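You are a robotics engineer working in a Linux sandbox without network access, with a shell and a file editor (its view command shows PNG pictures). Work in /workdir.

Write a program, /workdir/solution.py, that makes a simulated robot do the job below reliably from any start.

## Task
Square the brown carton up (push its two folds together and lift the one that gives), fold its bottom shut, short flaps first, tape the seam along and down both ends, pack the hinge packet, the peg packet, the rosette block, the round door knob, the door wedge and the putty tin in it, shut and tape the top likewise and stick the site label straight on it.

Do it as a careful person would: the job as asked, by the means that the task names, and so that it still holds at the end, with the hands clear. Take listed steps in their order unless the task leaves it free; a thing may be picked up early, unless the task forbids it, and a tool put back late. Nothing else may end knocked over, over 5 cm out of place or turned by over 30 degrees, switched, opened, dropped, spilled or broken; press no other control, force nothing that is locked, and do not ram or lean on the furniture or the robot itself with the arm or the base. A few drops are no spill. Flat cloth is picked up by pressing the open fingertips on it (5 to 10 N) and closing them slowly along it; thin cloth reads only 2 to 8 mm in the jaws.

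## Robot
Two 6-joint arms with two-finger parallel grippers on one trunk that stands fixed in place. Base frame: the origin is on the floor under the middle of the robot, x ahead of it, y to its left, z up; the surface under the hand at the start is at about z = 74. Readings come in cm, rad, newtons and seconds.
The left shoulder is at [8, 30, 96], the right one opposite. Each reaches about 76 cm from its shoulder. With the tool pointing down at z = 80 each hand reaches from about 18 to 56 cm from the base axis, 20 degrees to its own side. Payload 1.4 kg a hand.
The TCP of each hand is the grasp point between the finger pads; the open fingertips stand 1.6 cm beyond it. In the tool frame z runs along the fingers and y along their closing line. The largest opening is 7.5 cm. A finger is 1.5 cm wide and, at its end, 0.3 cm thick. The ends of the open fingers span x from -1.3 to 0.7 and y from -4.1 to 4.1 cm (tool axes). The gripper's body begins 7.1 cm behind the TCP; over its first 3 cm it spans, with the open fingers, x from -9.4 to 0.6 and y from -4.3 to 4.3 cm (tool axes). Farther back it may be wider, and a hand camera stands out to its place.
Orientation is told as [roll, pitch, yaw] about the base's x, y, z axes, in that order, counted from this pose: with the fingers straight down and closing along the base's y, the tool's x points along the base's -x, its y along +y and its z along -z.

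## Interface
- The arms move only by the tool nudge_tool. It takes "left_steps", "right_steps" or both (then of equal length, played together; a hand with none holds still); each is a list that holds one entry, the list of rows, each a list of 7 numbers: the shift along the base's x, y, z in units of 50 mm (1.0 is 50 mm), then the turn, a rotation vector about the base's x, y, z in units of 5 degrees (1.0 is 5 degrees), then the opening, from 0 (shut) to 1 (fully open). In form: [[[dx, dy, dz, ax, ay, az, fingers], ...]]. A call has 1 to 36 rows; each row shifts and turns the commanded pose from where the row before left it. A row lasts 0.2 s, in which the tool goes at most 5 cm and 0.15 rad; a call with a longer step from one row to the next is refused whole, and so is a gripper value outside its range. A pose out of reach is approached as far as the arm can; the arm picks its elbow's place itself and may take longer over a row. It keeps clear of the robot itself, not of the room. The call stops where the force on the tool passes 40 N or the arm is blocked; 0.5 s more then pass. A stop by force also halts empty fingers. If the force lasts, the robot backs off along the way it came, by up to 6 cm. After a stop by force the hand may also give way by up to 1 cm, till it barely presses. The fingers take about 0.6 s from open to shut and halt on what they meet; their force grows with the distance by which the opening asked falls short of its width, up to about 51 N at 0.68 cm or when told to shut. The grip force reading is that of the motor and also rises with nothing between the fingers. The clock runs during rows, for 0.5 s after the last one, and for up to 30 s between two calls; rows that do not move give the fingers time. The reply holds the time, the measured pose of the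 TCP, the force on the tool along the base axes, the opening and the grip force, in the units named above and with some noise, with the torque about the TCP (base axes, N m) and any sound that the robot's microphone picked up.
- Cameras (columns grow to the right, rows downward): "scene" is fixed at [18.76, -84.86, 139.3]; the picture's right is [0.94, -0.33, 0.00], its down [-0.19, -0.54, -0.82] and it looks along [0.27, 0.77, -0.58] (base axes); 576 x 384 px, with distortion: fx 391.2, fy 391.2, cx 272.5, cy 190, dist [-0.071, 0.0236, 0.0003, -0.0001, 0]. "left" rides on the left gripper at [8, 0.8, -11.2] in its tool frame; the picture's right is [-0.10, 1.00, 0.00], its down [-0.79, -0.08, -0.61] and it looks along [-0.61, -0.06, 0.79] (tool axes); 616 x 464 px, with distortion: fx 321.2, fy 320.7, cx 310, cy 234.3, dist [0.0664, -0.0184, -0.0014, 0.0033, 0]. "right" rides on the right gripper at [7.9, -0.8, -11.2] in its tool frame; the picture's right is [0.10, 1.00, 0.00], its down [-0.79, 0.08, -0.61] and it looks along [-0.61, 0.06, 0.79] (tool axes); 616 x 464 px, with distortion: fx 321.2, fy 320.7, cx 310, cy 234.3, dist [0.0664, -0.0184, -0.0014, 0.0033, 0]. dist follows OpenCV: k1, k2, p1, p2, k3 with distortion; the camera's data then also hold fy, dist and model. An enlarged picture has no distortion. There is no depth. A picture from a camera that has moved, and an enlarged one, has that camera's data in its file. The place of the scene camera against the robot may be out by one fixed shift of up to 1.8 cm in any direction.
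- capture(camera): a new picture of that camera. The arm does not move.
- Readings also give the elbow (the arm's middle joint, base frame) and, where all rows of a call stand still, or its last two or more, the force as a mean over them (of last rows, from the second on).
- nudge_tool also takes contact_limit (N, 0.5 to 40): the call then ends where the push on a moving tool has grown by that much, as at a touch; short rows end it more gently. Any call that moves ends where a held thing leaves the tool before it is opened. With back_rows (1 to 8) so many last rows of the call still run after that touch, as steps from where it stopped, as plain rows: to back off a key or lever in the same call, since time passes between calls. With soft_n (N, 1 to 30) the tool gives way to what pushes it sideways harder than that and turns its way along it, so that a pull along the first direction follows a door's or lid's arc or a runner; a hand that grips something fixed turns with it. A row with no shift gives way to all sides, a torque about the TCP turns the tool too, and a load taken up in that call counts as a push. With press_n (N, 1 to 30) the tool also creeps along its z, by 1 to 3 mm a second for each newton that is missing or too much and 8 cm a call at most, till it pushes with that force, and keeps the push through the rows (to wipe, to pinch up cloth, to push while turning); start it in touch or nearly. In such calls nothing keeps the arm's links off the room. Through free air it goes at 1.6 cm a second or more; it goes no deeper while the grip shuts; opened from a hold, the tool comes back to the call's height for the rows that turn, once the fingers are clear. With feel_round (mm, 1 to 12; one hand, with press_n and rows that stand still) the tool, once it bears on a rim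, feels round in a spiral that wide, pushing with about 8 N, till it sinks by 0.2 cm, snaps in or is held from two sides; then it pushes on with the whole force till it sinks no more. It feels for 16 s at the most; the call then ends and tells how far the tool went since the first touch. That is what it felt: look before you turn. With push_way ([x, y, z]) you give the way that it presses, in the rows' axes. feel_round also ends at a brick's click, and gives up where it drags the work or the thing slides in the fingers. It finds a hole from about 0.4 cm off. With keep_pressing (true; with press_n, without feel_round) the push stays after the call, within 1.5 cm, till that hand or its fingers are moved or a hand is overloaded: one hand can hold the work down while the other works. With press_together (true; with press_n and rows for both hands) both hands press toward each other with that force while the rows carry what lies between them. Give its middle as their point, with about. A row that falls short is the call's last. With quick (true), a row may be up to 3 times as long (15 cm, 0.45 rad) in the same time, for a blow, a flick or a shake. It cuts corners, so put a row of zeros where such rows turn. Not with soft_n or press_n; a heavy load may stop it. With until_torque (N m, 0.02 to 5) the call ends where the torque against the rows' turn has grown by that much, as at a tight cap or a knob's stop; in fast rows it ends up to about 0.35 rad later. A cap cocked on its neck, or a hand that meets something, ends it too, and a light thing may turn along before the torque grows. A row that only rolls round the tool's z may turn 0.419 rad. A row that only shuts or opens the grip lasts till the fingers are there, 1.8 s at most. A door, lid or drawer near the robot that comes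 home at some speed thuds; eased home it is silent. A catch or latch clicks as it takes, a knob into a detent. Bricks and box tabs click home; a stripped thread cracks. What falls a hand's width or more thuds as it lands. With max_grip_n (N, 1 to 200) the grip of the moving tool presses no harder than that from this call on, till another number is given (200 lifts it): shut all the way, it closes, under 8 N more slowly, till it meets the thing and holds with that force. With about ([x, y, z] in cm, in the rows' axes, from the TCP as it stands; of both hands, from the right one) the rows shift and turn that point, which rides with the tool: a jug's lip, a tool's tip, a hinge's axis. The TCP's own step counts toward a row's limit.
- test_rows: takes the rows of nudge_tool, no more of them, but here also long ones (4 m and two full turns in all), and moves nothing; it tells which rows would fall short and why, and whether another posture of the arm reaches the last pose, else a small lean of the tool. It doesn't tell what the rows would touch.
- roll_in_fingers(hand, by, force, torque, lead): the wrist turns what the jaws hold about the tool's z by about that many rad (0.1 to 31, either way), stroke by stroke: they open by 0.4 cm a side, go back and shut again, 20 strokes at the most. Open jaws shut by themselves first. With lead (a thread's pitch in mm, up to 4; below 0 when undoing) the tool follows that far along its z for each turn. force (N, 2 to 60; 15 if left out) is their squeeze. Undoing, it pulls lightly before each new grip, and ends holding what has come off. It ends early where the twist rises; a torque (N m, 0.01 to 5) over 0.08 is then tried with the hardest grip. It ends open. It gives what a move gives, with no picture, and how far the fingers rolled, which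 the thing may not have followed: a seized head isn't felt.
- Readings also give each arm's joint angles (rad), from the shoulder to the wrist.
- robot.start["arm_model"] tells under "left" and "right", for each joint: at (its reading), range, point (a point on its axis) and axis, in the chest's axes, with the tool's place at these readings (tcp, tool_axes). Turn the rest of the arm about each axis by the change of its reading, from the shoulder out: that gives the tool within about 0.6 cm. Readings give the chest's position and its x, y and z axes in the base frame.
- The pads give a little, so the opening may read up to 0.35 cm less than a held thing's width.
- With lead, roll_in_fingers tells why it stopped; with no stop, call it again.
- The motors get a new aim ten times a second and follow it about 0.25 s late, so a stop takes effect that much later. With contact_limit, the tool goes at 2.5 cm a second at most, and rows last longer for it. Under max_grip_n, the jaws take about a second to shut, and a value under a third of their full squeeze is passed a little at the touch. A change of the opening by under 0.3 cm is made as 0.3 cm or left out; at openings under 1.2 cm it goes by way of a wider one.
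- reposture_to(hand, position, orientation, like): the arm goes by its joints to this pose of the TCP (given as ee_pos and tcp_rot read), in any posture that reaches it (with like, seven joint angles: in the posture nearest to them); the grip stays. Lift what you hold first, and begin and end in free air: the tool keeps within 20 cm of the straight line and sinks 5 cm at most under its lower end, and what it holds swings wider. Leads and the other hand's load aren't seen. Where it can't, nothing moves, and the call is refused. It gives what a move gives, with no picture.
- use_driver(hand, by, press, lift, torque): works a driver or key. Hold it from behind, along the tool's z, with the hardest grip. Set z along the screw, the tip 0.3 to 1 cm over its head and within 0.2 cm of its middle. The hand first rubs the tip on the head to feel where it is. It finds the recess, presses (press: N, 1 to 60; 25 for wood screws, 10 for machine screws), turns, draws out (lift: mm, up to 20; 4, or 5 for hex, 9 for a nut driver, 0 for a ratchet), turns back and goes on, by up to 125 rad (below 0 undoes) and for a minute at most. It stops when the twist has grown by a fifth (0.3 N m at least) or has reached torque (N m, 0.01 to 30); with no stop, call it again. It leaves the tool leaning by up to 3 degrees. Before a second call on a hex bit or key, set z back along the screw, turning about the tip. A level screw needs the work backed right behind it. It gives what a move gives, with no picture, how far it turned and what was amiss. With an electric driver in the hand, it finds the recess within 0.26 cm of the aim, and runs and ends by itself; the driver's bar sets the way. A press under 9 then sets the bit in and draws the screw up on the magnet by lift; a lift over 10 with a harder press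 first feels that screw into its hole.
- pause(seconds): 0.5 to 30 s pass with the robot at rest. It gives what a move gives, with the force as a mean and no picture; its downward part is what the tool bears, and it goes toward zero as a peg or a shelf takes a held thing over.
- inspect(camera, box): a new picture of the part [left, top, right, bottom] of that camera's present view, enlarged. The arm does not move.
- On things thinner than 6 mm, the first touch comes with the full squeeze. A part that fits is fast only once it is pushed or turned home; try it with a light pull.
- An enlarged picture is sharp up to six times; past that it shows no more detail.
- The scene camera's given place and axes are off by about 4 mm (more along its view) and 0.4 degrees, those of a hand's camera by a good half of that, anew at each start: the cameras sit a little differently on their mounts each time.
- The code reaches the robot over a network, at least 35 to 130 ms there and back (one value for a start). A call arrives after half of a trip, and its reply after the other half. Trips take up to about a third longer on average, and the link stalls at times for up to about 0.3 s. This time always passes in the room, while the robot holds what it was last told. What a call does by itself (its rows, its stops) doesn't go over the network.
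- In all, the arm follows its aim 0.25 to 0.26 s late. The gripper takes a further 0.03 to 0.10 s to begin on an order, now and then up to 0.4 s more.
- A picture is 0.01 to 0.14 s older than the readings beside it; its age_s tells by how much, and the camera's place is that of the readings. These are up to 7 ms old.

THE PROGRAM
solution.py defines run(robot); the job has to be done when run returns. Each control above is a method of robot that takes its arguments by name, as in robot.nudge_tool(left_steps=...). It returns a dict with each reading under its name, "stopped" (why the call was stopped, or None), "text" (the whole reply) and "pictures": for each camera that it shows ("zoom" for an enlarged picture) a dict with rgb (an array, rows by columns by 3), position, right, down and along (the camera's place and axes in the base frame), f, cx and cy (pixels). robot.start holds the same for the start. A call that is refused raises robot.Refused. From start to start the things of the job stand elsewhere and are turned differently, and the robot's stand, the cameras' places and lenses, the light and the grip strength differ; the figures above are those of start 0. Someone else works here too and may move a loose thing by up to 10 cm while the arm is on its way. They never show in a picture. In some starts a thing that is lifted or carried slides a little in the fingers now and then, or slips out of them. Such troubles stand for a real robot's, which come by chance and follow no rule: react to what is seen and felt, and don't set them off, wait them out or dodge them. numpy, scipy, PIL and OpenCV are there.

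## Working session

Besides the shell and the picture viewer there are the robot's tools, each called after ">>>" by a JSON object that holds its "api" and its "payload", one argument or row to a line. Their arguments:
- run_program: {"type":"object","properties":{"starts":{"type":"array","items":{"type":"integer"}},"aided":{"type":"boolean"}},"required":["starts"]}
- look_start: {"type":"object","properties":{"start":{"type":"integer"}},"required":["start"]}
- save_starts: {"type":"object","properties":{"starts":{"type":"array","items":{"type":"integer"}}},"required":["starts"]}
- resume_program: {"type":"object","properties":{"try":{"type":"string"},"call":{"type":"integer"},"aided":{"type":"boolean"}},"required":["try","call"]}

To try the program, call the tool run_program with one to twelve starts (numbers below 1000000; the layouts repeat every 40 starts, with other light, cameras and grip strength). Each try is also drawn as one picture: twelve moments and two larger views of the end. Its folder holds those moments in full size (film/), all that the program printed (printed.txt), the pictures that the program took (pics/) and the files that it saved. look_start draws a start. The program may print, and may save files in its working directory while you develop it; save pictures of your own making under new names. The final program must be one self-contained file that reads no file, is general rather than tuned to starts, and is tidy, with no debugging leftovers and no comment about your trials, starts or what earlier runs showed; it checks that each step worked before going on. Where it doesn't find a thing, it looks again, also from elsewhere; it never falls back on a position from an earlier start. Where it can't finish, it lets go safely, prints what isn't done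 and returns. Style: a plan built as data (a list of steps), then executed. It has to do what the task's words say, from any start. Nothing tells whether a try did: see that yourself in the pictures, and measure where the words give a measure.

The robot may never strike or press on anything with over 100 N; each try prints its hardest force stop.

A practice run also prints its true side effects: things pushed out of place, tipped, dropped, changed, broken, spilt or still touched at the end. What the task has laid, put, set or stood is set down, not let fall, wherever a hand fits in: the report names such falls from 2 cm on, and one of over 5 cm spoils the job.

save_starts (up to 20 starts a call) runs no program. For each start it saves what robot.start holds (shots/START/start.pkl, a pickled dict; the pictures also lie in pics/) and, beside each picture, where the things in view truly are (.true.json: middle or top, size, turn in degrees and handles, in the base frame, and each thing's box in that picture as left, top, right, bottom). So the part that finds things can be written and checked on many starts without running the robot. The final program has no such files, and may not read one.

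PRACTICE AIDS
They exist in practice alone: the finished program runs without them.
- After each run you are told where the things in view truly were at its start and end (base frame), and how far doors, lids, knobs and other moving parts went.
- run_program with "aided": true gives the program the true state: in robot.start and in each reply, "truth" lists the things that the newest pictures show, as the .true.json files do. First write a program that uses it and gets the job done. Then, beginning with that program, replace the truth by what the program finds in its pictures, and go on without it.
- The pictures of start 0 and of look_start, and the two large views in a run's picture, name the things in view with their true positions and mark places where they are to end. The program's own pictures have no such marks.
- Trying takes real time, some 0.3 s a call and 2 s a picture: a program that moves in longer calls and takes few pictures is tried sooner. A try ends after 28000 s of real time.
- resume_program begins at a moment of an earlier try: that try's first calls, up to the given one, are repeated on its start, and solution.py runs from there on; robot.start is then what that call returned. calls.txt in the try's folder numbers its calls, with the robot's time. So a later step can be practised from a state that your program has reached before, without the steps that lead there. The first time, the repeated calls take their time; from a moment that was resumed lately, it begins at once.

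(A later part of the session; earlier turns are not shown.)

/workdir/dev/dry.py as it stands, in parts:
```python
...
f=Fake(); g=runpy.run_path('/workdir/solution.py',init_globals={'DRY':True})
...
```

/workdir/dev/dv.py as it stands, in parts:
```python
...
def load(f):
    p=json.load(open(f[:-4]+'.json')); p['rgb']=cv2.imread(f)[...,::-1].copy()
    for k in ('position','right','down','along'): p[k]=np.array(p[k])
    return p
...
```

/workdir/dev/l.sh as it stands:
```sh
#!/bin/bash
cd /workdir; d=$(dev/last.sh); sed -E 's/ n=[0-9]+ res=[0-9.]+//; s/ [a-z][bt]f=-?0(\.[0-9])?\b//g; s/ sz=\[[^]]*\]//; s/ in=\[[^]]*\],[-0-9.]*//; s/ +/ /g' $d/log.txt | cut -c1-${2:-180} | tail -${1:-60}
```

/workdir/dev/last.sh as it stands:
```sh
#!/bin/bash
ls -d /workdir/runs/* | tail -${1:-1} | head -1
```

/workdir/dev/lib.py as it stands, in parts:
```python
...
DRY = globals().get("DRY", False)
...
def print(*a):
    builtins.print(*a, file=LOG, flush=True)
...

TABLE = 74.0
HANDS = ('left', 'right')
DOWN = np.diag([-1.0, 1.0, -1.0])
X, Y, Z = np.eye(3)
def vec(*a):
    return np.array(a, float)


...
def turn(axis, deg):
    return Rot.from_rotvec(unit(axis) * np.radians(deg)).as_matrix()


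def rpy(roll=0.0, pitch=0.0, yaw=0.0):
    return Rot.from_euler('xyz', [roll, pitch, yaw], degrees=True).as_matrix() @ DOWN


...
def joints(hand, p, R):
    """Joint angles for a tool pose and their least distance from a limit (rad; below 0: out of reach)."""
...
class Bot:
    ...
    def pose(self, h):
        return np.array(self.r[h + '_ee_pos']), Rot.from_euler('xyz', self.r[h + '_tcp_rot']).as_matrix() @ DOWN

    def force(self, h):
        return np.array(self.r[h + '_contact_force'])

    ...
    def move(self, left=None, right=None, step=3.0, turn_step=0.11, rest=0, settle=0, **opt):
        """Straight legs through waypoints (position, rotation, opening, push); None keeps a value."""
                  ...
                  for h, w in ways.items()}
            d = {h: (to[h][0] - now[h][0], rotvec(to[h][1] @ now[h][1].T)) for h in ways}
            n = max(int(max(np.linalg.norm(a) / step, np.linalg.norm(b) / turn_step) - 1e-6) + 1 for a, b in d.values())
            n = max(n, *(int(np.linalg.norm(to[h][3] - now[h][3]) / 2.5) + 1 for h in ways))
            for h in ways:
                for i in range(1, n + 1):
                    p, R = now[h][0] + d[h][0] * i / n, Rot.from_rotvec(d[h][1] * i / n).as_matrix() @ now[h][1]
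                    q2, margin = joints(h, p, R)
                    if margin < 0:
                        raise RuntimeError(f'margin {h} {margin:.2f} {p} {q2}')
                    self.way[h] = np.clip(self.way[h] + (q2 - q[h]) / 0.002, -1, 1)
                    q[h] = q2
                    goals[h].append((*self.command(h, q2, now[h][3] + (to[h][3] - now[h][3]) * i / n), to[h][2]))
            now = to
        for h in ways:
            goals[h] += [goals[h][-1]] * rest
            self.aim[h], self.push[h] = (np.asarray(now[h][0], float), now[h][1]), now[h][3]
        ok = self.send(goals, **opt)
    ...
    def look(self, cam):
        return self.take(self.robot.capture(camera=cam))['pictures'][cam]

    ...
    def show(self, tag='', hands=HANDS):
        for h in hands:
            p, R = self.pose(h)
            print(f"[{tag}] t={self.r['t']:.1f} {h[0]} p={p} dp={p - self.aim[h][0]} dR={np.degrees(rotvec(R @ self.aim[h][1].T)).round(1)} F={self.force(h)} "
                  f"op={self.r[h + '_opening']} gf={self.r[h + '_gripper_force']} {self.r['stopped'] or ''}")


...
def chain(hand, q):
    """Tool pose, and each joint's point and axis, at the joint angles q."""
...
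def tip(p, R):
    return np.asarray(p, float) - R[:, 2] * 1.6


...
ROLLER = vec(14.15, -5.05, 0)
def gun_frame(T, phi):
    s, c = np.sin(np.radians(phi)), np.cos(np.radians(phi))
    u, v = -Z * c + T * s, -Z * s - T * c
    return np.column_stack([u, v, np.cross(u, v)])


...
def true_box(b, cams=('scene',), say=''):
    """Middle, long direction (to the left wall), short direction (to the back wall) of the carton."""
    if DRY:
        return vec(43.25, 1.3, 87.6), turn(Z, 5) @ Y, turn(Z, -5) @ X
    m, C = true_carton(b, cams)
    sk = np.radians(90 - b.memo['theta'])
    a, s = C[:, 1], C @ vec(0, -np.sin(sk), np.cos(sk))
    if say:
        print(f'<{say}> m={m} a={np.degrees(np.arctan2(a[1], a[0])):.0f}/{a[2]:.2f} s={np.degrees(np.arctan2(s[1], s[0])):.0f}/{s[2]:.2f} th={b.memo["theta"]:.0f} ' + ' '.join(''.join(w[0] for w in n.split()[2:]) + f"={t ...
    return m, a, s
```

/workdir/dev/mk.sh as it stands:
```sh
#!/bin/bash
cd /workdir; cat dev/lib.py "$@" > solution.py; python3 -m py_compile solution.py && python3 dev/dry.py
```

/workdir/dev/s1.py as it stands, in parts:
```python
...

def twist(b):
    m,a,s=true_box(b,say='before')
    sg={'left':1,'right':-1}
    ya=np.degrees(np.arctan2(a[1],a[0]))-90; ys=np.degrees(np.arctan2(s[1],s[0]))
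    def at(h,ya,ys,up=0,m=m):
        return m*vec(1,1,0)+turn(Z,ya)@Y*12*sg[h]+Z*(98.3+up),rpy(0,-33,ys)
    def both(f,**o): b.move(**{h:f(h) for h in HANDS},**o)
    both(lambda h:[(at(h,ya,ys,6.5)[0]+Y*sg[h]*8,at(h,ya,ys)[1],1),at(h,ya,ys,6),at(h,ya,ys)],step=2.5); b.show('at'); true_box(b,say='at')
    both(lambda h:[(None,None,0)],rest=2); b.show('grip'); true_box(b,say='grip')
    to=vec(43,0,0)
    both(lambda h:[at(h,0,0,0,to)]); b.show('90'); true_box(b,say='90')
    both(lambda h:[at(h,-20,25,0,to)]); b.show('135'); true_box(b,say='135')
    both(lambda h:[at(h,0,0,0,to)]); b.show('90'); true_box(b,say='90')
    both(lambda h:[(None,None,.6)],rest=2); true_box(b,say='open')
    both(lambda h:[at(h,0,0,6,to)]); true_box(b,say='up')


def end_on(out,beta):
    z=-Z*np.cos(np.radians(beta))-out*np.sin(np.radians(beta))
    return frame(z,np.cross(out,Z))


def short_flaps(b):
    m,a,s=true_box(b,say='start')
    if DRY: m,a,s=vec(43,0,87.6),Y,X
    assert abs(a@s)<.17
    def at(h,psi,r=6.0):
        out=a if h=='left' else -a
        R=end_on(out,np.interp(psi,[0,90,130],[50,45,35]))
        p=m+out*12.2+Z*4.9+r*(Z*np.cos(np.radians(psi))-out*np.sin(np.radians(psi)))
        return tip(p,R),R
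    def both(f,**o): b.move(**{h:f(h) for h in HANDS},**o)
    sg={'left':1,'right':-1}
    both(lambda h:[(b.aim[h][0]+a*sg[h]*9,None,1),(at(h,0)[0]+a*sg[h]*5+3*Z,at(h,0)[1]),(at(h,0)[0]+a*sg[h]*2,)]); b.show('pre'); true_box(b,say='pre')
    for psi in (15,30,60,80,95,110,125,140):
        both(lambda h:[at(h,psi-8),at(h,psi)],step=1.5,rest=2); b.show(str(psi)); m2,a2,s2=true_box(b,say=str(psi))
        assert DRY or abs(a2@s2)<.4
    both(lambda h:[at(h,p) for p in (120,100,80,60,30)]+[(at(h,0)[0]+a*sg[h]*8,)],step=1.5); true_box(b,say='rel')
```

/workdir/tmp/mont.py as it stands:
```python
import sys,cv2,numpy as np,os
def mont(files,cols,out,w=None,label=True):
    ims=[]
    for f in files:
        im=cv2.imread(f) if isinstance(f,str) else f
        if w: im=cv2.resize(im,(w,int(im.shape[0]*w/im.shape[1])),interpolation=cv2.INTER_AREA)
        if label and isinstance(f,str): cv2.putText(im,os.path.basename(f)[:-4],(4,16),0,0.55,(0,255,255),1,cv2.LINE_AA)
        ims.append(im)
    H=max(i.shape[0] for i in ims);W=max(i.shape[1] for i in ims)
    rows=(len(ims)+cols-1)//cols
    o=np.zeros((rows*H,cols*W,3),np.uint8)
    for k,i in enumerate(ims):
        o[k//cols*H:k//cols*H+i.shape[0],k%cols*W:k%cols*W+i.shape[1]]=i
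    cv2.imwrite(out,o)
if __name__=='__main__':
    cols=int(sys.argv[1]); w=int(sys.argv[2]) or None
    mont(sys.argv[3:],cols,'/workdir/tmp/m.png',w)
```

View /workdir/tmp/m.png

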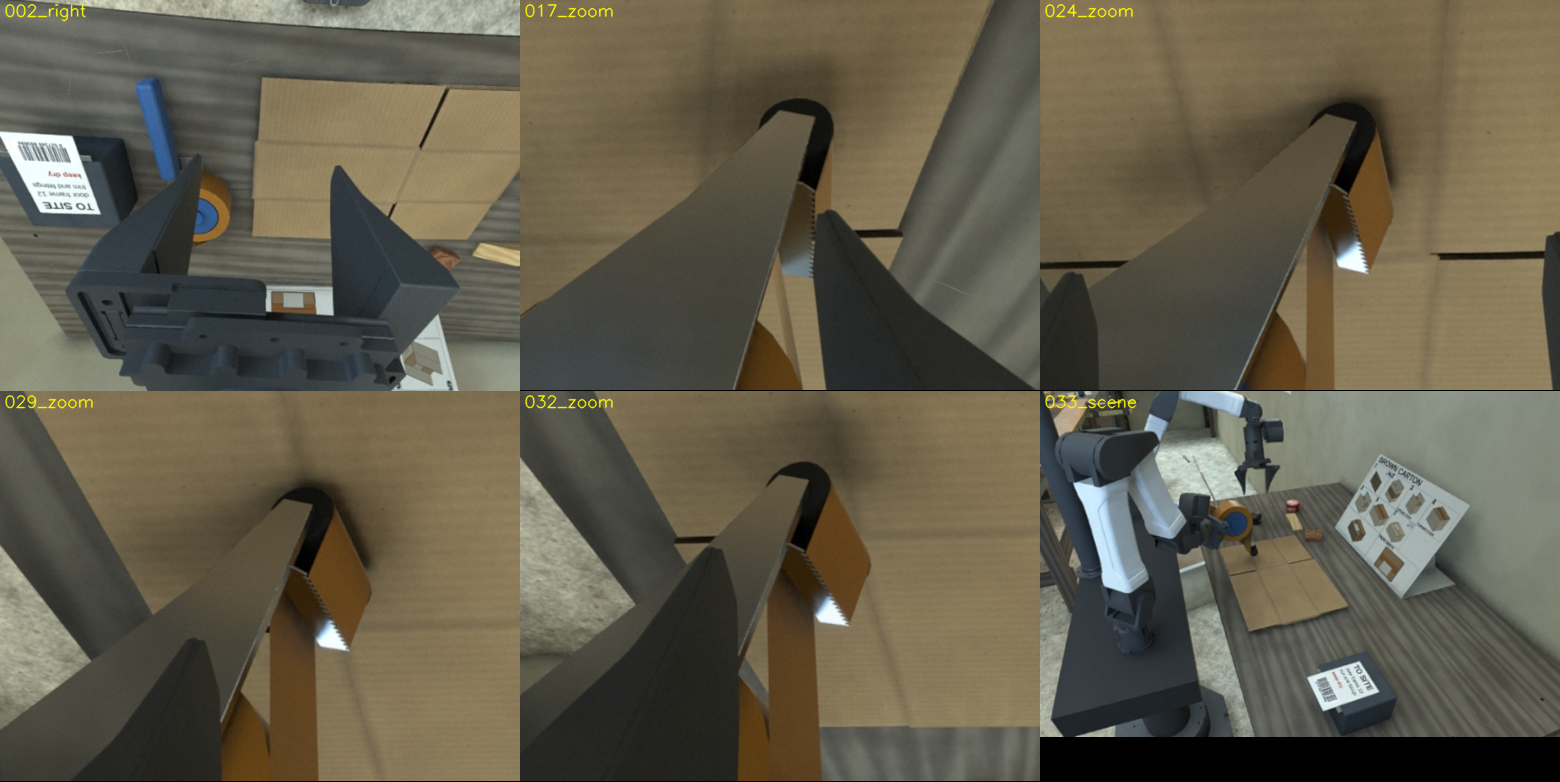

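```bash
cd /workdir; cat > dev/s2.py <<'E'
def long_flaps(b):
    m,a,s=true_box(b,say='start')
    s=np.cross(a,Z)
    sg={'left':1,'right':-1}
    def at(h,psi,r=6.3):
        out=a*sg[h]; side=s*sg[h]; c,sn=np.cos(np.radians(psi)),np.sin(np.radians(psi))
        R=end_on(out,55)
        if h=='right': R=turn(Z,-15)@R
        nrm=side*c+Z*sn
        p=m+side*8.6+Z*5.2+r*(Z*c-side*sn)+nrm*np.interp(psi,[0,30],[1.2 if h=='left' else .6,.3])+out*np.interp(psi,[25,75],[1,4.5])
        return tip(p,R),R,0,-nrm*8*np.clip(psi/45,0,1)
    def both(f,**o): b.move(**{h:f(h) for h in HANDS},**o)
    both(lambda h:[(at(h,0)[0]+a*sg[h]*16+s*sg[h]*1+2*Z,at(h,0)[1],0),(at(h,0)[0]+a*sg[h]*13+s*sg[h]*2.5,),(at(h,0)[0]+s*sg[h]*2,)]); b.show('pre'); true_box(b,say='pre')
    for psi in (20,45,70,90):
        both(lambda h:[at(h,psi-12),at(h,psi)],step=1.5); b.show(str(psi)); m2,a2,s2=true_box(b,say=str(psi))
        assert DRY or a2@a>.95
    R=end_on(a,35); top=m+Z*5.5
    def hold(op,roll,y):
        Q=turn(a,roll)@R
        return tip(top+a*y+s*2.5-s*op/2+Z*op/2*np.sin(np.radians(roll)),Q),Q,op/7.5
    b.move(left=[(*hold(0,0,9),-10*Z)],right=[(None,None,None,-12*Z)],step=1.5); true_box(b,say='slid')
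    b.move(left=[hold(op,10,9) for op in (0,1.3,2.6,3.8,5)]+[(*hold(5,0,9),-24*Z)],step=1); b.show('hold'); true_box(b,say='hold')
    p,R=b.aim['right']
    b.move(right=[(p+Z,None,None,0*Z),(p+4*Z-4*a,),(p+4*Z-18*a-5*s,),(vec(30,-28,100),rpy())]); b.show('alone'); true_box(b,say='alone')


def gun_pose(b):
    if DRY: return b.memo.get('gun',(vec(45.9,-35.3,76.9),turn(Z,5)))
    b.truth.pop('blue tape gun',None)
    for c in ('right','scene'):
        if 'blue tape gun' not in b.truth: b.look(c)
    g=b.truth['blue tape gun']; print('gun',g['centre'],g['yaw'],g['tilt'])
    return vec(*g['centre']),turn(Z,g['yaw'])


def take_gun(b,gR,gp=vec(-6.5,-1.7,-.5)):
    o,G=gun_pose(b)
    p,R=o+G@gp,G@gR
    b.move(right=[(p-R[:,2]*5+4*Z,R,0.7),(p-R[:,2]*4,),(p,)],step=2.5,settle=1)
    b.move(right=[(None,None,0)],rest=4); b.show('gun',['right'])
    o,G=gun_pose(b); p,R=b.pose('right'); gp,gR=G.T@(p-o),G.T@R; print(gp)
    b.load['right']=(5.0,gR.T@(vec(1,0,0)-gp)); b.point['right']=gR.T@(ROLLER-gp)
    b.memo.update(gp=gp,gR=gR)


def regrasp(b):
    take_gun(b,rpy(0,-35,0))
    gp,gR=b.memo['gp'],b.memo['gR']
    p,R=b.aim['right']; G=turn(Z,-55); q=vec(28,-19,p[2])
    b.move(right=[(p+Z*9,),(q+Z*9,G@gR),(q+Z*1.5,)])
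    b.move(right=[(q-Z*.3,)],step=.6,rest=1)
    b.load['right']=(0,Z*0)
    b.move(right=[(None,None,.8)],rest=3)
    b.memo['gun']=(q-G@gp,G)
    b.move(right=[(q+Z*8,),(q+Z*9,rpy(0,0,30)),(q+Z*9,G@rpy(0,0,180))],turn_step=.14)
    take_gun(b,rpy(0,25,180))
    p,R=b.aim['right']
    b.move(right=[(p+Z*14,)])


def gun_at(b,roller,T,phi):
    G=gun_frame(T,phi)
    return roller+G@(b.memo['gp']-ROLLER),G@b.memo['gR']
E
cat > dev/r.py <<'E'
def run(robot):
    b=Bot(robot)
    if DRY:
        b.move(left=[(vec(43,21,99),end_on(Y,50))],right=[(vec(43,-21,99),end_on(-Y,50))])
    long_flaps(b)
    regrasp(b)
    m,a,s=true_box(b,say='box')
    p,R=gun_at(b,m-a*18+Z*0,a,5)
    print(joints('right',p,R))
    b.move(right=[(vec(33,-27,104),turn(Y,-45)@turn(Z,20)@b.aim['right'][1]),(p,R)],settle=1); b.show('ready'); b.look('scene'); b.look('left')
E
dev/mk.sh dev/s1.py dev/s2.py dev/r.py; tail -3 tmp/dry/log.txt
```

```text
    ~~~~^^^^^^^^^^^^^^^^^^^^^^^^^^^^^^^^^^^^^^^^^^^^^^^^^^^^^^^^^^^^^^^^^^^^^^^^^^^^^^^^^^^^^^^^^^^^^^^^^^^^^^^^^^^^^^^^^^^^^^^^^^^^
  File "/workdir/solution.py", line 508, in both
    def both(f,**o): b.move(**{h:f(h) for h in HANDS},**o)
                     ~~~~~~^^^^^^^^^^^^^^^^^^^^^^^^^^^^^^^
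  File "/workdir/solution.py", line 171, in move
    raise RuntimeError(f'margin {h} {margin:.2f} {p} {q2}')
RuntimeError: margin left -0.06 [ 52.41  20.48 102.02] [-0.03  0.81  0.67  1.59  0.61 -1.48]
```

```bash
cd /workdir; python3 - <<'E'
s=open('dev/s1.py').read()
s=s.replace("def twist(b):","def twist(b,to,yaw):").replace("    to=vec(43,0,0)\n","").replace("at(h,0,0,0,to)","at(h,yaw,yaw,0,to)").replace("at(h,0,0,6,to)","at(h,yaw,yaw,6,to)")
s=s.replace("    both(lambda h:[at(h,yaw,yaw,0,to)]); b.show('90'); true_box(b,say='90')\n    both(lambda h:[at(h,-20,25,0,to)])","    both(lambda h:[at(h,-15,30,0,to)])")
s=s.replace("    if DRY: m,a,s=vec(43,0,87.6),Y,X\n","").replace("    assert abs(a@s)<.17","    assert abs(a@s)<.17 or DRY")
s=s.replace("    both(lambda h:[(None,None,.6)],rest=2); true_box(b,say='open')","    b.memo['box']=(to+87.6*Z,turn(Z,yaw)@Y,turn(Z,yaw)@X)\n    both(lambda h:[(None,None,.6)],rest=2); true_box(b,say='open')")
s=s.replace("""    for psi in (15,30,60,80,95,110,125,140):
        both(lambda h:[at(h,psi-8),at(h,psi)],step=1.5,rest=2); b.show(str(psi)); m2,a2,s2=true_box(b,say=str(psi))
        assert DRY or abs(a2@s2)<.4
""","""    def force(h,psi):
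        return -(a*sg[h]*np.cos(np.radians(psi))+Z*np.sin(np.radians(psi)))*5.5*min(1,psi/45)
    both(lambda h:[(*at(h,psi),None,force(h,psi)) for psi in range(10,151,20)],step=1.5,rest=1); true_box(b,say='over')
""").replace("[at(h,p) for p in (120,100,80,60,30)]","[(*at(h,p),None,0*Z) for p in (120,100,80,60,30)]")
open('dev/s1.py','w').write(s)
s=open('dev/lib.py').read()
s=s.replace("return vec(43.25, 1.3, 87.6), turn(Z, 5) @ Y, turn(Z, -5) @ X","return b.memo.get('box', (vec(42, 3, 87.6), turn(Z, 5) @ Y, turn(Z, -14) @ X))")
s+='''

def play(robot, plan, first=0):
    b = Bot(robot)
    if b.r['t'] > 0.2:
        first = b.memo.get('step', first - 1) + 1
    else:
        first = 0
    for k, (step, *args) in list(enumerate(plan))[first:]:
        b.memo['step'] = k
        step(b, *args)
        print(f'== {k} {step.__name__} done at t={b.r["t"]:.1f}')
'''
open('dev/lib.py','w').write(s)
E
cat > dev/r.py <<'E'
def ready(b):
    m,a,s=true_box(b,say='box')
    p,R=gun_at(b,m-a*18+Z*0,a,5)
    print(joints('right',p,R))
    b.move(right=[(vec(33,-27,104),turn(Y,-45)@turn(Z,20)@b.aim['right'][1]),(p,R)],settle=1); b.show('ready'); b.look('scene'); b.look('left')
def run(robot):
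    play(robot,[(square,),(stand_up,vec(42,0,0)),(twist,vec(41,-1,0),18),(short_flaps,),(long_flaps,),(regrasp,),(ready,)],2)
E
dev/mk.sh dev/s1.py dev/s2.py dev/r.py; tail -3 tmp/dry/log.txt; grep -n "capture" runs/036_start0/calls.txt | sed -n 10,18p; grep -o '^\[[a-z0-9]*\] t=[0-9.]*' runs/036_start0/log.txt | head -5
```

```text
    ~~~~^^^^^^^^^^^^^^^^^^^^^^^^^^^^^^^^^^^^^^^^^^^^^^^^^^^^^^^^^^^^^^^^^^^^^^^^^^^^^^^^^^^^^^^^^^^^^^^^^^^^^^^^^
  File "/workdir/solution.py", line 500, in both
    def both(f,**o): b.move(**{h:f(h) for h in HANDS},**o)
                     ~~~~~~^^^^^^^^^^^^^^^^^^^^^^^^^^^^^^^
  File "/workdir/solution.py", line 171, in move
    raise RuntimeError(f'margin {h} {margin:.2f} {p} {q2}')
RuntimeError: margin right -0.08 [ 46.85 -19.01 102.88] [ 0.04  0.62  0.9   1.62  0.75 -1.51]

[90] t=68.4 l p=[36.97 10.11 98.51] dp=[-0.32 -0.31  0.21] dR=[-0.9 -0.3 -1.3] F=[-1.   0.3 -0.1] op=0.0 gf=0.0 
[90] t=68.4 r p=[ 44.95 -12.8   97.93] dp=[ 0.24 -0.39 -0.37] dR=[-0.7  0.9 -1.4] F=[-0.3 -0.3  0. ] op=0.0 gf=0.1 
== 2 twist done at t=70.4
26:26 44.7 s capture
27:27 44.8 s capture
28:28 44.9 s capture
31:31 53.5 s capture
33:33 57.1 s capture
35:35 58.4 s capture
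37:37 60.7 s capture
39:39 64.6 s capture
40:40 64.7 s capture
[at] t=51.0
[grip] t=53.4
[86] t=57.0
[at] t=69.5
[at] t=69.5
```

```bash
cd /workdir; python3 - <<'E'
s=open('dev/lib.py').read()
s=s.replace("""                    if margin < 0:
                        raise""","""                    if DRY:
                        P = chain(h, q2)[2][3:5]
                        gap = np.linalg.norm(np.maximum(P[:, [0, 2]] - [14, 89], 0), axis=1).min()
                        WORST.append((round(float(margin), 2), round(float(gap), 1), h, p.round(1), q2.round(2)))
                    elif margin < 0:
                        raise""")
s=s.replace("TABLE = 74.0\n","TABLE = 74.0\nWORST = []\n")
s=s.replace("""        print(f'== {k} {step.__name__} done at t={b.r["t"]:.1f}')""","""        print(f'== {k} {step.__name__} done at t={b.r["t"]:.1f}')
        if DRY and WORST:
            w, g = min(WORST, key=lambda w: w[0]), min(w[1] for w in WORST)
            if w[0] < 0.1 or g < 7.5:
                builtins.print(f'{step.__name__}: margin {w[0]} {w[2]} {w[3]} {w[4]} body gap {g}')
            WORST.clear()""")
open('dev/lib.py','w').write(s)
s=open('dev/s1.py').read()
s=s.replace("both(lambda h:[(b.aim[h][0]+a*sg[h]*9,None,1),(at(h,0)[0]+a*sg[h]*5+3*Z,at(h,0)[1]),(at(h,0)[0]+a*sg[h]*2,)])","both(lambda h:[(at(h,0)[0]+a*sg[h]*5+4*Z,at(h,0)[1],1),(at(h,0)[0]+a*sg[h]*2,)])")
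open('dev/s1.py','w').write(s)
E
for p in "41,-1,0),18" "40,0,0),8" "39,0,0),0" "38,0,0),5" "39,-3,0),8" "39,3,0),8"; do sed -i -E "s/\(twist,vec\([^)]*\),[0-9-]+\)/(twist,vec($p)/" dev/r.py; echo "$p"; dev/mk.sh dev/s1.py dev/s2.py dev/r.py | grep -v square; done
```

```text
41,-1,0),18
short_flaps: margin -0.68 right [ 46.7 -18.5 103.5] [ 0.05  0.99  0.24  2.21  0.74 -1.97] body gap 27.1
long_flaps: margin -0.3 right [ 44.9 -21.4 100.2] [-0.03  0.69  0.93  1.84  0.74 -1.98] body gap 29.7
ready: margin -0.12 right [ 33. -27. 104.] [ 0.69 -0.76  2.72  0.26  2.42 -2.17] body gap 16.8
dry ok, t=133
40,0,0),8
short_flaps: margin -0.12 right [ 42.6 -18.2 103.5] [ 0.05  0.48  1.11  1.66  0.7  -1.71] body gap 28.5
long_flaps: margin 0.07 right [ 40.3 -20.8 100.2] [-0.02  0.33  1.46  1.46  0.7  -1.72] body gap 27.7
ready: margin -0.12 right [ 33. -27. 104.] [ 0.69 -0.76  2.72  0.26  2.42 -2.17] body gap 16.8
dry ok, t=133
39,0,0),0
long_flaps: margin -0.04 left [ 49.8  18.3 102. ] [ 0.01  0.72  0.83  1.58  0.61 -1.55] body gap 26.2
ready: margin -0.12 right [ 33. -27. 104.] [ 0.69 -0.76  2.72  0.26  2.42 -2.17] body gap 16.8
dry ok, t=133
38,0,0),5
short_flaps: margin 0.01 right [ 39.6 -18.4 103.5] [ 0.05  0.3   1.36  1.52  0.7  -1.63] body gap 27.6
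ready: margin -0.12 right [ 33. -27. 104.] [ 0.69 -0.76  2.72  0.26  2.42 -2.17] body gap 16.8
dry ok, t=133
39,-3,0),8
short_flaps: margin -0.2 right [ 41.6 -21.2 103.5] [-0.03  0.46  1.14  1.73  0.71 -1.83] body gap 27.7
long_flaps: margin -0.02 right [ 39.3 -23.8 100.2] [-0.11  0.33  1.47  1.56  0.72 -1.85] body gap 27.2
ready: margin -0.12 right [ 33. -27. 104.] [ 0.69 -0.76  2.72  0.26  2.42 -2.17] body gap 16.8
dry ok, t=133
39,3,0),8
short_flaps: margin 0.01 right [ 41.6 -15.2 103.5] [ 0.13  0.41  1.21  1.53  0.7  -1.58] body gap 27.7
ready: margin -0.12 right [ 33. -27. 104.] [ 0.69 -0.76  2.72  0.26  2.42 -2.17] body gap 16.8
dry ok, t=133
```

```bash
cd /workdir; cat >> dev/lib.py <<'E'


def swing(h, start, end, lift=0.0):
    """Waypoints from one pose to another, evenly through the joints."""
    q0, q1 = joints(h, *start)[0], joints(h, *end)[0]
    n = int(np.abs(q1 - q0).max() / 0.12) + 1
    way = [chain(h, q0 + (q1 - q0) * i / n)[:2] for i in range(1, n + 1)]
    return [(p + Z * lift * np.sin(np.pi * (i + 1) / n), R) for i, (p, R) in enumerate(way)]
E
cat > dev/r.py <<'E'
def ready(b):
    m,a,s=true_box(b,say='box')
    end=gun_at(b,m-a*20+Z*0,a,5)
    way=swing('right',b.aim['right'],end)
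    print(np.array([p+R@b.point['right'] for p,R in way]).round(0).tolist())
    b.move(right=way,settle=1); b.show('ready'); b.look('scene'); b.look('left')
def run(robot):
    play(robot,[(square,),(stand_up,vec(42,0,0)),(twist,vec(38.5,0,0),3),(short_flaps,),(long_flaps,),(regrasp,),(ready,)],2)
E
sed -i 's/first = b.memo.get(.step., first - 1) + 1/first = b.memo.get("step", first - 1) + 1/' dev/lib.py
dev/mk.sh dev/s1.py dev/s2.py dev/r.py; tail -4 tmp/dry/log.txt | cut -c1-400
```

```text
short_flaps: margin 0.06 right [ 39.5 -18.4 103.5] [ 0.05  0.27  1.4   1.47  0.7  -1.57] body gap 28.4
dry ok, t=133
[[35.0, -41.0, 89.0], [32.0, -42.0, 87.0], [30.0, -41.0, 85.0], [29.0, -40.0, 84.0], [28.0, -38.0, 82.0], [27.0, -36.0, 81.0], [28.0, -33.0, 80.0], [29.0, -30.0, 80.0], [31.0, -27.0, 80.0], [34.0, -24.0, 82.0], [37.0, -22.0, 84.0], [40.0, -20.0, 88.0]]
[ready] t=132.6 l p=[35.23 13.53 87.98] dp=[-2.75  3.62 -6.43] dR=[12.5  7.8  2. ] F=[-1.   0.3 -0.1] op=5.0 gf=0.0 
[ready] t=132.6 r p=[ 39.47 -25.89 107.72] dp=[-0.18  0.03 -0.8 ] dR=[-1.4  1.5  0.3] F=[-0.3 -0.3  0. ] op=0.0 gf=0.1 
== 6 ready done at t=132.6
```

```bash
cd /workdir; sed -i "s/swing('right',b.aim\['right'\],end)/swing('right',b.aim['right'],end,5)/; /print(np.array(\[p+R@/d" dev/r.py; dev/mk.sh dev/s1.py dev/s2.py dev/r.py
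```

```text
short_flaps: margin 0.06 right [ 39.5 -18.4 103.5] [ 0.05  0.27  1.4   1.47  0.7  -1.57] body gap 28.4
dry ok, t=132
```

>>> {"api": "resume_program", "payload": {
  "try": "036_start0",
  "call": 39,
  "aided": true
}}

```text
start 0: the program crashed; ended at 101 s after 30 calls; force stops 0; side effects: site carton front bottom is still touched; site carton back bottom is still touched; picture: runs/037_start0/film.png
truly, at the start (base frame, cm): brown carton middle [43.5, 4.0, 74.2], turned -90.0 degrees; hinge packet middle [35.1, 28.1, 75.4], turned -179.0 degrees; brown carton inside top [39.0, 4.0, 82.8], turned -90.0 degrees; peg packet middle [32.9, 41.0, 75.7], turned -21.0 degrees; rosette block middle [62.6, 12.4, 75.2], turned -23.0 degrees; round door knob middle [46.6, 30.4, 75.9], turned 103.0 degrees; door wedge middle [59.4, 23.2, 75.5], turned -88.0 degrees; putty tin middle [63.4, 35.5, 75.7], turned -34.0 degrees; site label middle [42.0, -50.0, 81.5], turned -90.0 degrees; brown carton back bottom flap middle [34.1, -13.0, 75.2], turned to 0.0 degrees (shut 90.0, open 0.0); brown carton front bottom flap middle [34.1, 4.0, 74.2], turned to 0.0 degrees (shut 90.0, open 0.0); brown carton left bottom flap middle [34.5, 7.5, 74.9], turned to 0.0 degrees (shut 90.0, open 0.0); brown carton right bottom flap middle [34.5, -16.5, 74.5], turned to -0.0 degrees (shut 90.0, open 0.0); brown carton back wall middle [43.5, -13.0, 75.2], turned to 178.0 degrees (shut 90.0, open 0.0); brown carton left wall middle [43.5, 7.5, 74.9], turned to 2.0 degrees (shut 90.0, open 0.0); brown carton right wall middle [43.5, -16.5, 74.5], turned to 2.0 degrees (shut 90.0, open 0.0)
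truly, at the end (base frame, cm): brown carton middle [33.2, -1.1, 87.6], turned -74.0 degrees; hinge packet middle [35.1, 28.1, 75.4], turned -179.0 degrees; brown carton inside top [41.5, 1.4, 92.0], turned -74.0 degrees; peg packet middle [32.9, 41.0, 75.7], turned -21.0 degrees; rosette block middle [62.7, 12.4, 75.2], turned -22.0 degrees; round door knob middle [46.6, 30.4, 75.9], turned 103.0 degrees; door wedge middle [59.4, 23.2, 75.5], turned -88.0 degrees; site label middle [42.0, -50.0, 81.5], turned -90.0 degrees; brown carton front bottom flap middle [34.1, -0.8, 96.9], turned to 11.1 degrees (shut 90.0, open 0.0); brown carton back bottom flap middle [49.2, 3.6, 96.7], turned to 10.8 degrees (shut 90.0, open 0.0); brown carton right bottom flap middle [43.8, -6.3, 93.1], turned to 77.9 degrees (shut 90.0, open 0.0); brown carton back wall middle [49.8, 3.8, 87.4], turned to 90.2 degrees (shut 90.0, open 0.0); brown carton left bottom flap middle [39.3, 9.0, 93.1], turned to 78.2 degrees (shut 90.0, open 0.0); brown carton right wall middle [45.0, -10.3, 87.5], turned to 89.8 degrees (shut 90.0, open 0.0); brown carton left wall middle [38.1, 13.0, 87.5], turned to 89.8 degrees (shut 90.0, open 0.0); brown carton front top flap middle [32.5, -1.3, 78.2], turned to -7.2 degrees (shut 90.0, open 0.0)
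truly, parts that move: brown carton back bottom flap turns from 90 (shut) to 0 (open) degrees: 0 at the start, -6.4 to 11.9 on the way, 10.8 at the end; brown carton front bottom flap turns from 90 (shut) to 0 (open) degrees: 0 at the start, 0 to 11.8 on the way, 11.1 at the end; brown carton left bottom flap turns from 90 (shut) to 0 (open) degrees: 0 at the start, -1.4 to 142.8 on the way, 78.2 at the end; brown carton right bottom flap turns from 90 (shut) to 0 (open) degrees: -0 at the start, -1.7 to 140.4 on the way, 77.9 at the end; brown carton back wall turns from 90 (shut) to 0 (open) degrees: 178 at the start, 45.7 to 178 on the way, 90.2 at the end; brown carton left wall turns from 90 (shut) to 0 (open) degrees: 2 at the start, 2 to 134.3 on the way, 89.8 at the end; brown carton right wall turns from 90 (shut) to 0 (open) degrees: 2 at the start, 2 to 134.3 on the way, 89.8 at the end; brown carton right top flap turns from 90 (shut) to 0 (open) degrees: -0 at the start, -0 to 0.1 on the way, 0.1 at the end
Traceback (most recent call last):
  File "solution.py", line 594, in run
    play(robot,[(square,),(stand_up,vec(42,0,0)),(twist,vec(38.5,0,0),3),(short_flaps,),(long_flaps,),(regrasp,),(ready,)],2)
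    ~~~~^^^^^^^^^^^^^^^^^^^^^^^^^^^^^^^^^^^^^^^^^^^^^^^^^^^^^^^^^^^^^^^^^^^^^^^^^^^^^^^^^^^^^^^^^^^^^^^^^^^^^^^^^^^^^^^^^^^^^
  File "solution.py", line 414, in play
    step(b, *args)
    ~~~~^^^^^^^^^^
  File "solution.py", line 539, in long_flaps
    both(lambda h:[at(h,psi-12),at(h,psi)],step=1.5); b.show(str(psi)); m2,a2,s2=true_box(b,say=str(psi))
    ~~~~^^^^^^^^^^^^^^^^^^^^^^^^^^^^^^^^^^^^^^^^^^^^
  File "solution.py", line 536, in both
    def both(f,**o): b.move(**{h:f(h) for h in HANDS},**o)
                     ~~~~~~^^^^^^^^^^^^^^^^^^^^^^^^^^^^^^^
  File "solution.py", line 185, in move
    assert ok or opt.get('contact_limit'), self.r['stopped']
           ^^^^^^^^^^^^^^^^^^^^^^^^^^^^^^
AssertionError: stopped in row 2 (left hand): the arm was blocked (hand on something outside); the commanded pose is now the measured one
```

```bash
cd /workdir; dev/l.sh 12 170; python3 tmp/mont.py 2 640 $(ls runs/037_start0/pics/*scene.png | tail -2) $(ls runs/037_start0/film/*.png | tail -2); tail -8 runs/037_start0/calls.txt
```

```text
[pre] t=94.6 r p=[27.05 -3.17 99.54] dp=[-0.41 -0.12 -0.49] dR=[-0.9 1. 1.4] F=[-2.6 -1.7 -1.3] op=0.0 gf=37.1 
<pre> m=[38.84 -0.13 87.58] a=93/-0.00 s=3/-0.00 th=90 fbf=1 lbf=78 rbf=77
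[20] t=96.4 l p=[47.01 2.99 99.73] dp=[ 1.29 0.43 -0.12] dR=[-0.3 -2.3 0.9] F=[8.6 2.3 2.2] op=0.0 gf=38.2 
[20] t=96.4 r p=[30.89 -3.22 99.04] dp=[-0.94 -0.41 -0.74] dR=[-1.2 2.9 0.5] F=[-8.9 -3.8 1.7] op=0.0 gf=37.0 
<20> m=[38.7 0.32 87.58] a=97/-0.00 s=7/0.00 th=90 bbf=11 fbf=11 lbf=78 rbf=77
[45] t=97.9 l p=[ 46.75 3.97 100.11] dp=[3.76 0.16 1.72] dR=[ -1.7 -10.4 1.7] F=[12.1 1.9 8. ] op=0.0 gf=38.4 
[45] t=97.9 r p=[32.04 -3.95 98.16] dp=[-2.33 0.11 -0.24] dR=[0.2 5.3 2.5] F=[-12. -2.6 8.5] op=0.0 gf=36.4 
<45> m=[39.45 0.62 87.58] a=104/-0.00 s=14/-0.00 th=90 bbf=12 fbf=11 ftf=-1 lbf=78 rbf=77
[70] t=99.4 l p=[ 47.27 4.59 100.62] dp=[ 5.95 -0.88 4.46] dR=[ -3.9 -19.2 1.5] F=[13.3 -2.8 11.9] op=0.0 gf=37.7 
[70] t=99.4 r p=[32.93 -3.96 97.54] dp=[-3.11 1.76 1.37] dR=[2.7 2.3 6.6] F=[-13.3 2. 19.2] op=0.0 gf=36.9 
<70> m=[40.23 0.94 87.56] a=106/0.00 s=16/-0.00 th=90 bbf=12 fbf=12 ftf=-6 lbf=78 rbf=78
 !! stopped in row 2 (left hand): the arm was blocked (hand on something outside); the commanded pose is now the measured one || stopped: stopped in row 2 (left hand): th
62 94.7 s capture
63 96.4 s nudge_tool
64 96.5 s capture
65 97.9 s nudge_tool
66 98.0 s capture
67 99.4 s nudge_tool
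68 99.5 s capture
69 101.0 s nudge_tool
```

View /workdir/tmp/m.png

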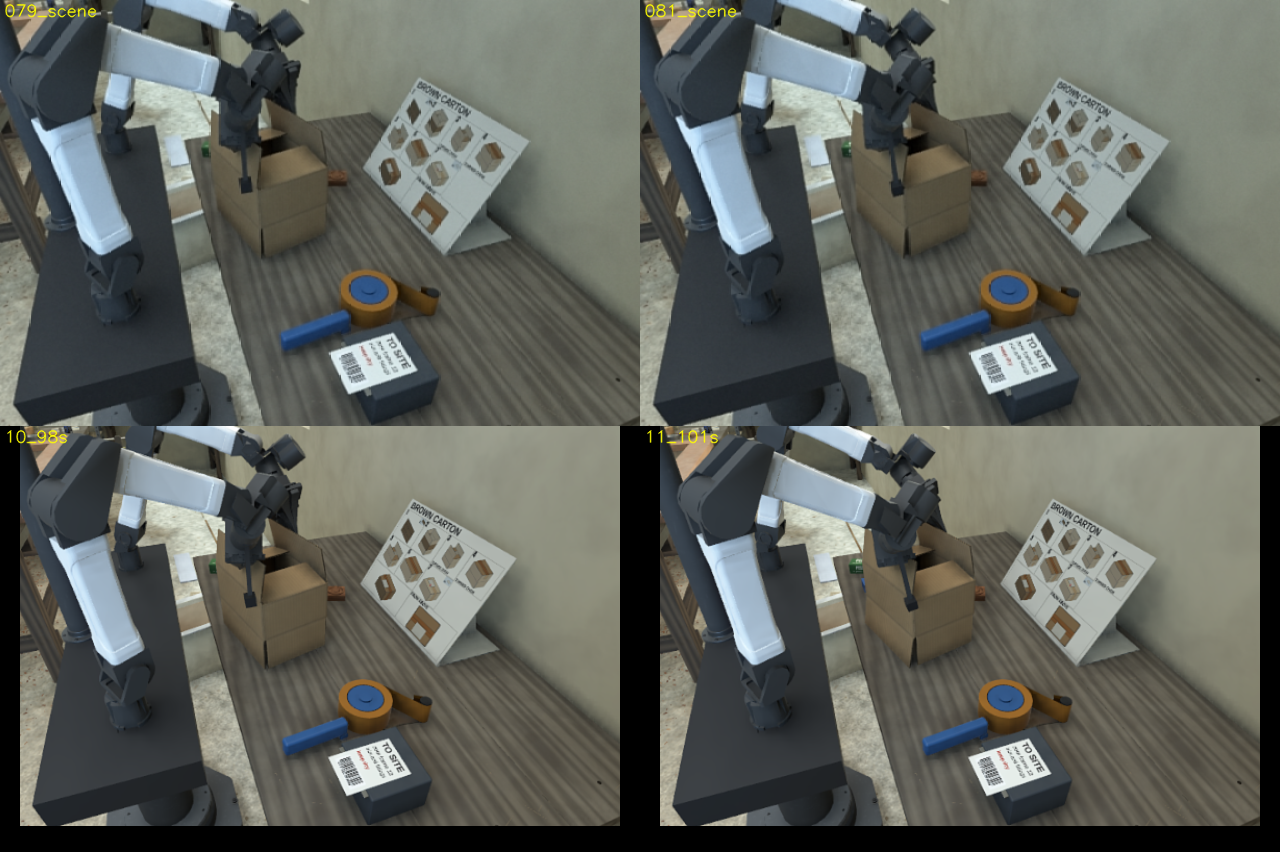

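```bash
cd /workdir
grep '==' runs/037_start0/log.txt; grep -n nudge runs/037_start0/calls.txt | tail -8
cat > dev/e11.py <<'E'
def overbend(b,top,hold=0):
    m,a,s=true_box(b)
    sg={'left':1,'right':-1}
    def at(h,psi,r=6.3):
        out=a*sg[h]
        R=end_on(out,np.interp(psi,[0,90,130,160],[50,45,35,12]))
        p=m+out*12.1+Z*4.9+r*(Z*np.cos(np.radians(psi))-out*np.sin(np.radians(psi)))
        return tip(p,R),R
    def both(f,**o): b.move(**{h:f(h) for h in HANDS},**o)
    def force(h,psi):
        return -(a*sg[h]*np.cos(np.radians(psi))+Z*np.sin(np.radians(psi)))*5.5
    both(lambda h:[(*at(h,45),1),at(h,70),at(h,90)]+[(*at(h,psi),None,force(h,psi)) for psi in np.linspace(100,top,5)],step=1.5,rest=1+hold); b.show(str(top)); true_box(b,say='over')
    both(lambda h:[(*at(h,p),None,0*Z) for p in (130,110,90,70,45)],step=1.5); true_box(b,say='rel')
def run(robot):
    play(robot,[(square,),(stand_up,vec(42,0,0)),(twist,vec(38.5,0,0),3),(short_flaps,),(overbend,140,25),(overbend,147),(overbend,154),(overbend,162),(overbend,170),(long_flaps,)],2)
E
dev/mk.sh dev/s1.py dev/s2.py dev/e11.py
```

```text
== 2 twist done at t=78.1
== 3 short_flaps done at t=91.6
54:54 82.5 s nudge_tool
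56:56 86.8 s nudge_tool
58:58 91.6 s nudge_tool
61:61 94.6 s nudge_tool
63:63 96.4 s nudge_tool
65:65 97.9 s nudge_tool
67:67 99.4 s nudge_tool
69:69 101.0 s nudge_tool
short_flaps: margin 0.06 right [ 39.5 -18.4 103.5] [ 0.05  0.27  1.4   1.47  0.7  -1.57] body gap 28.4
dry ok, t=141
```

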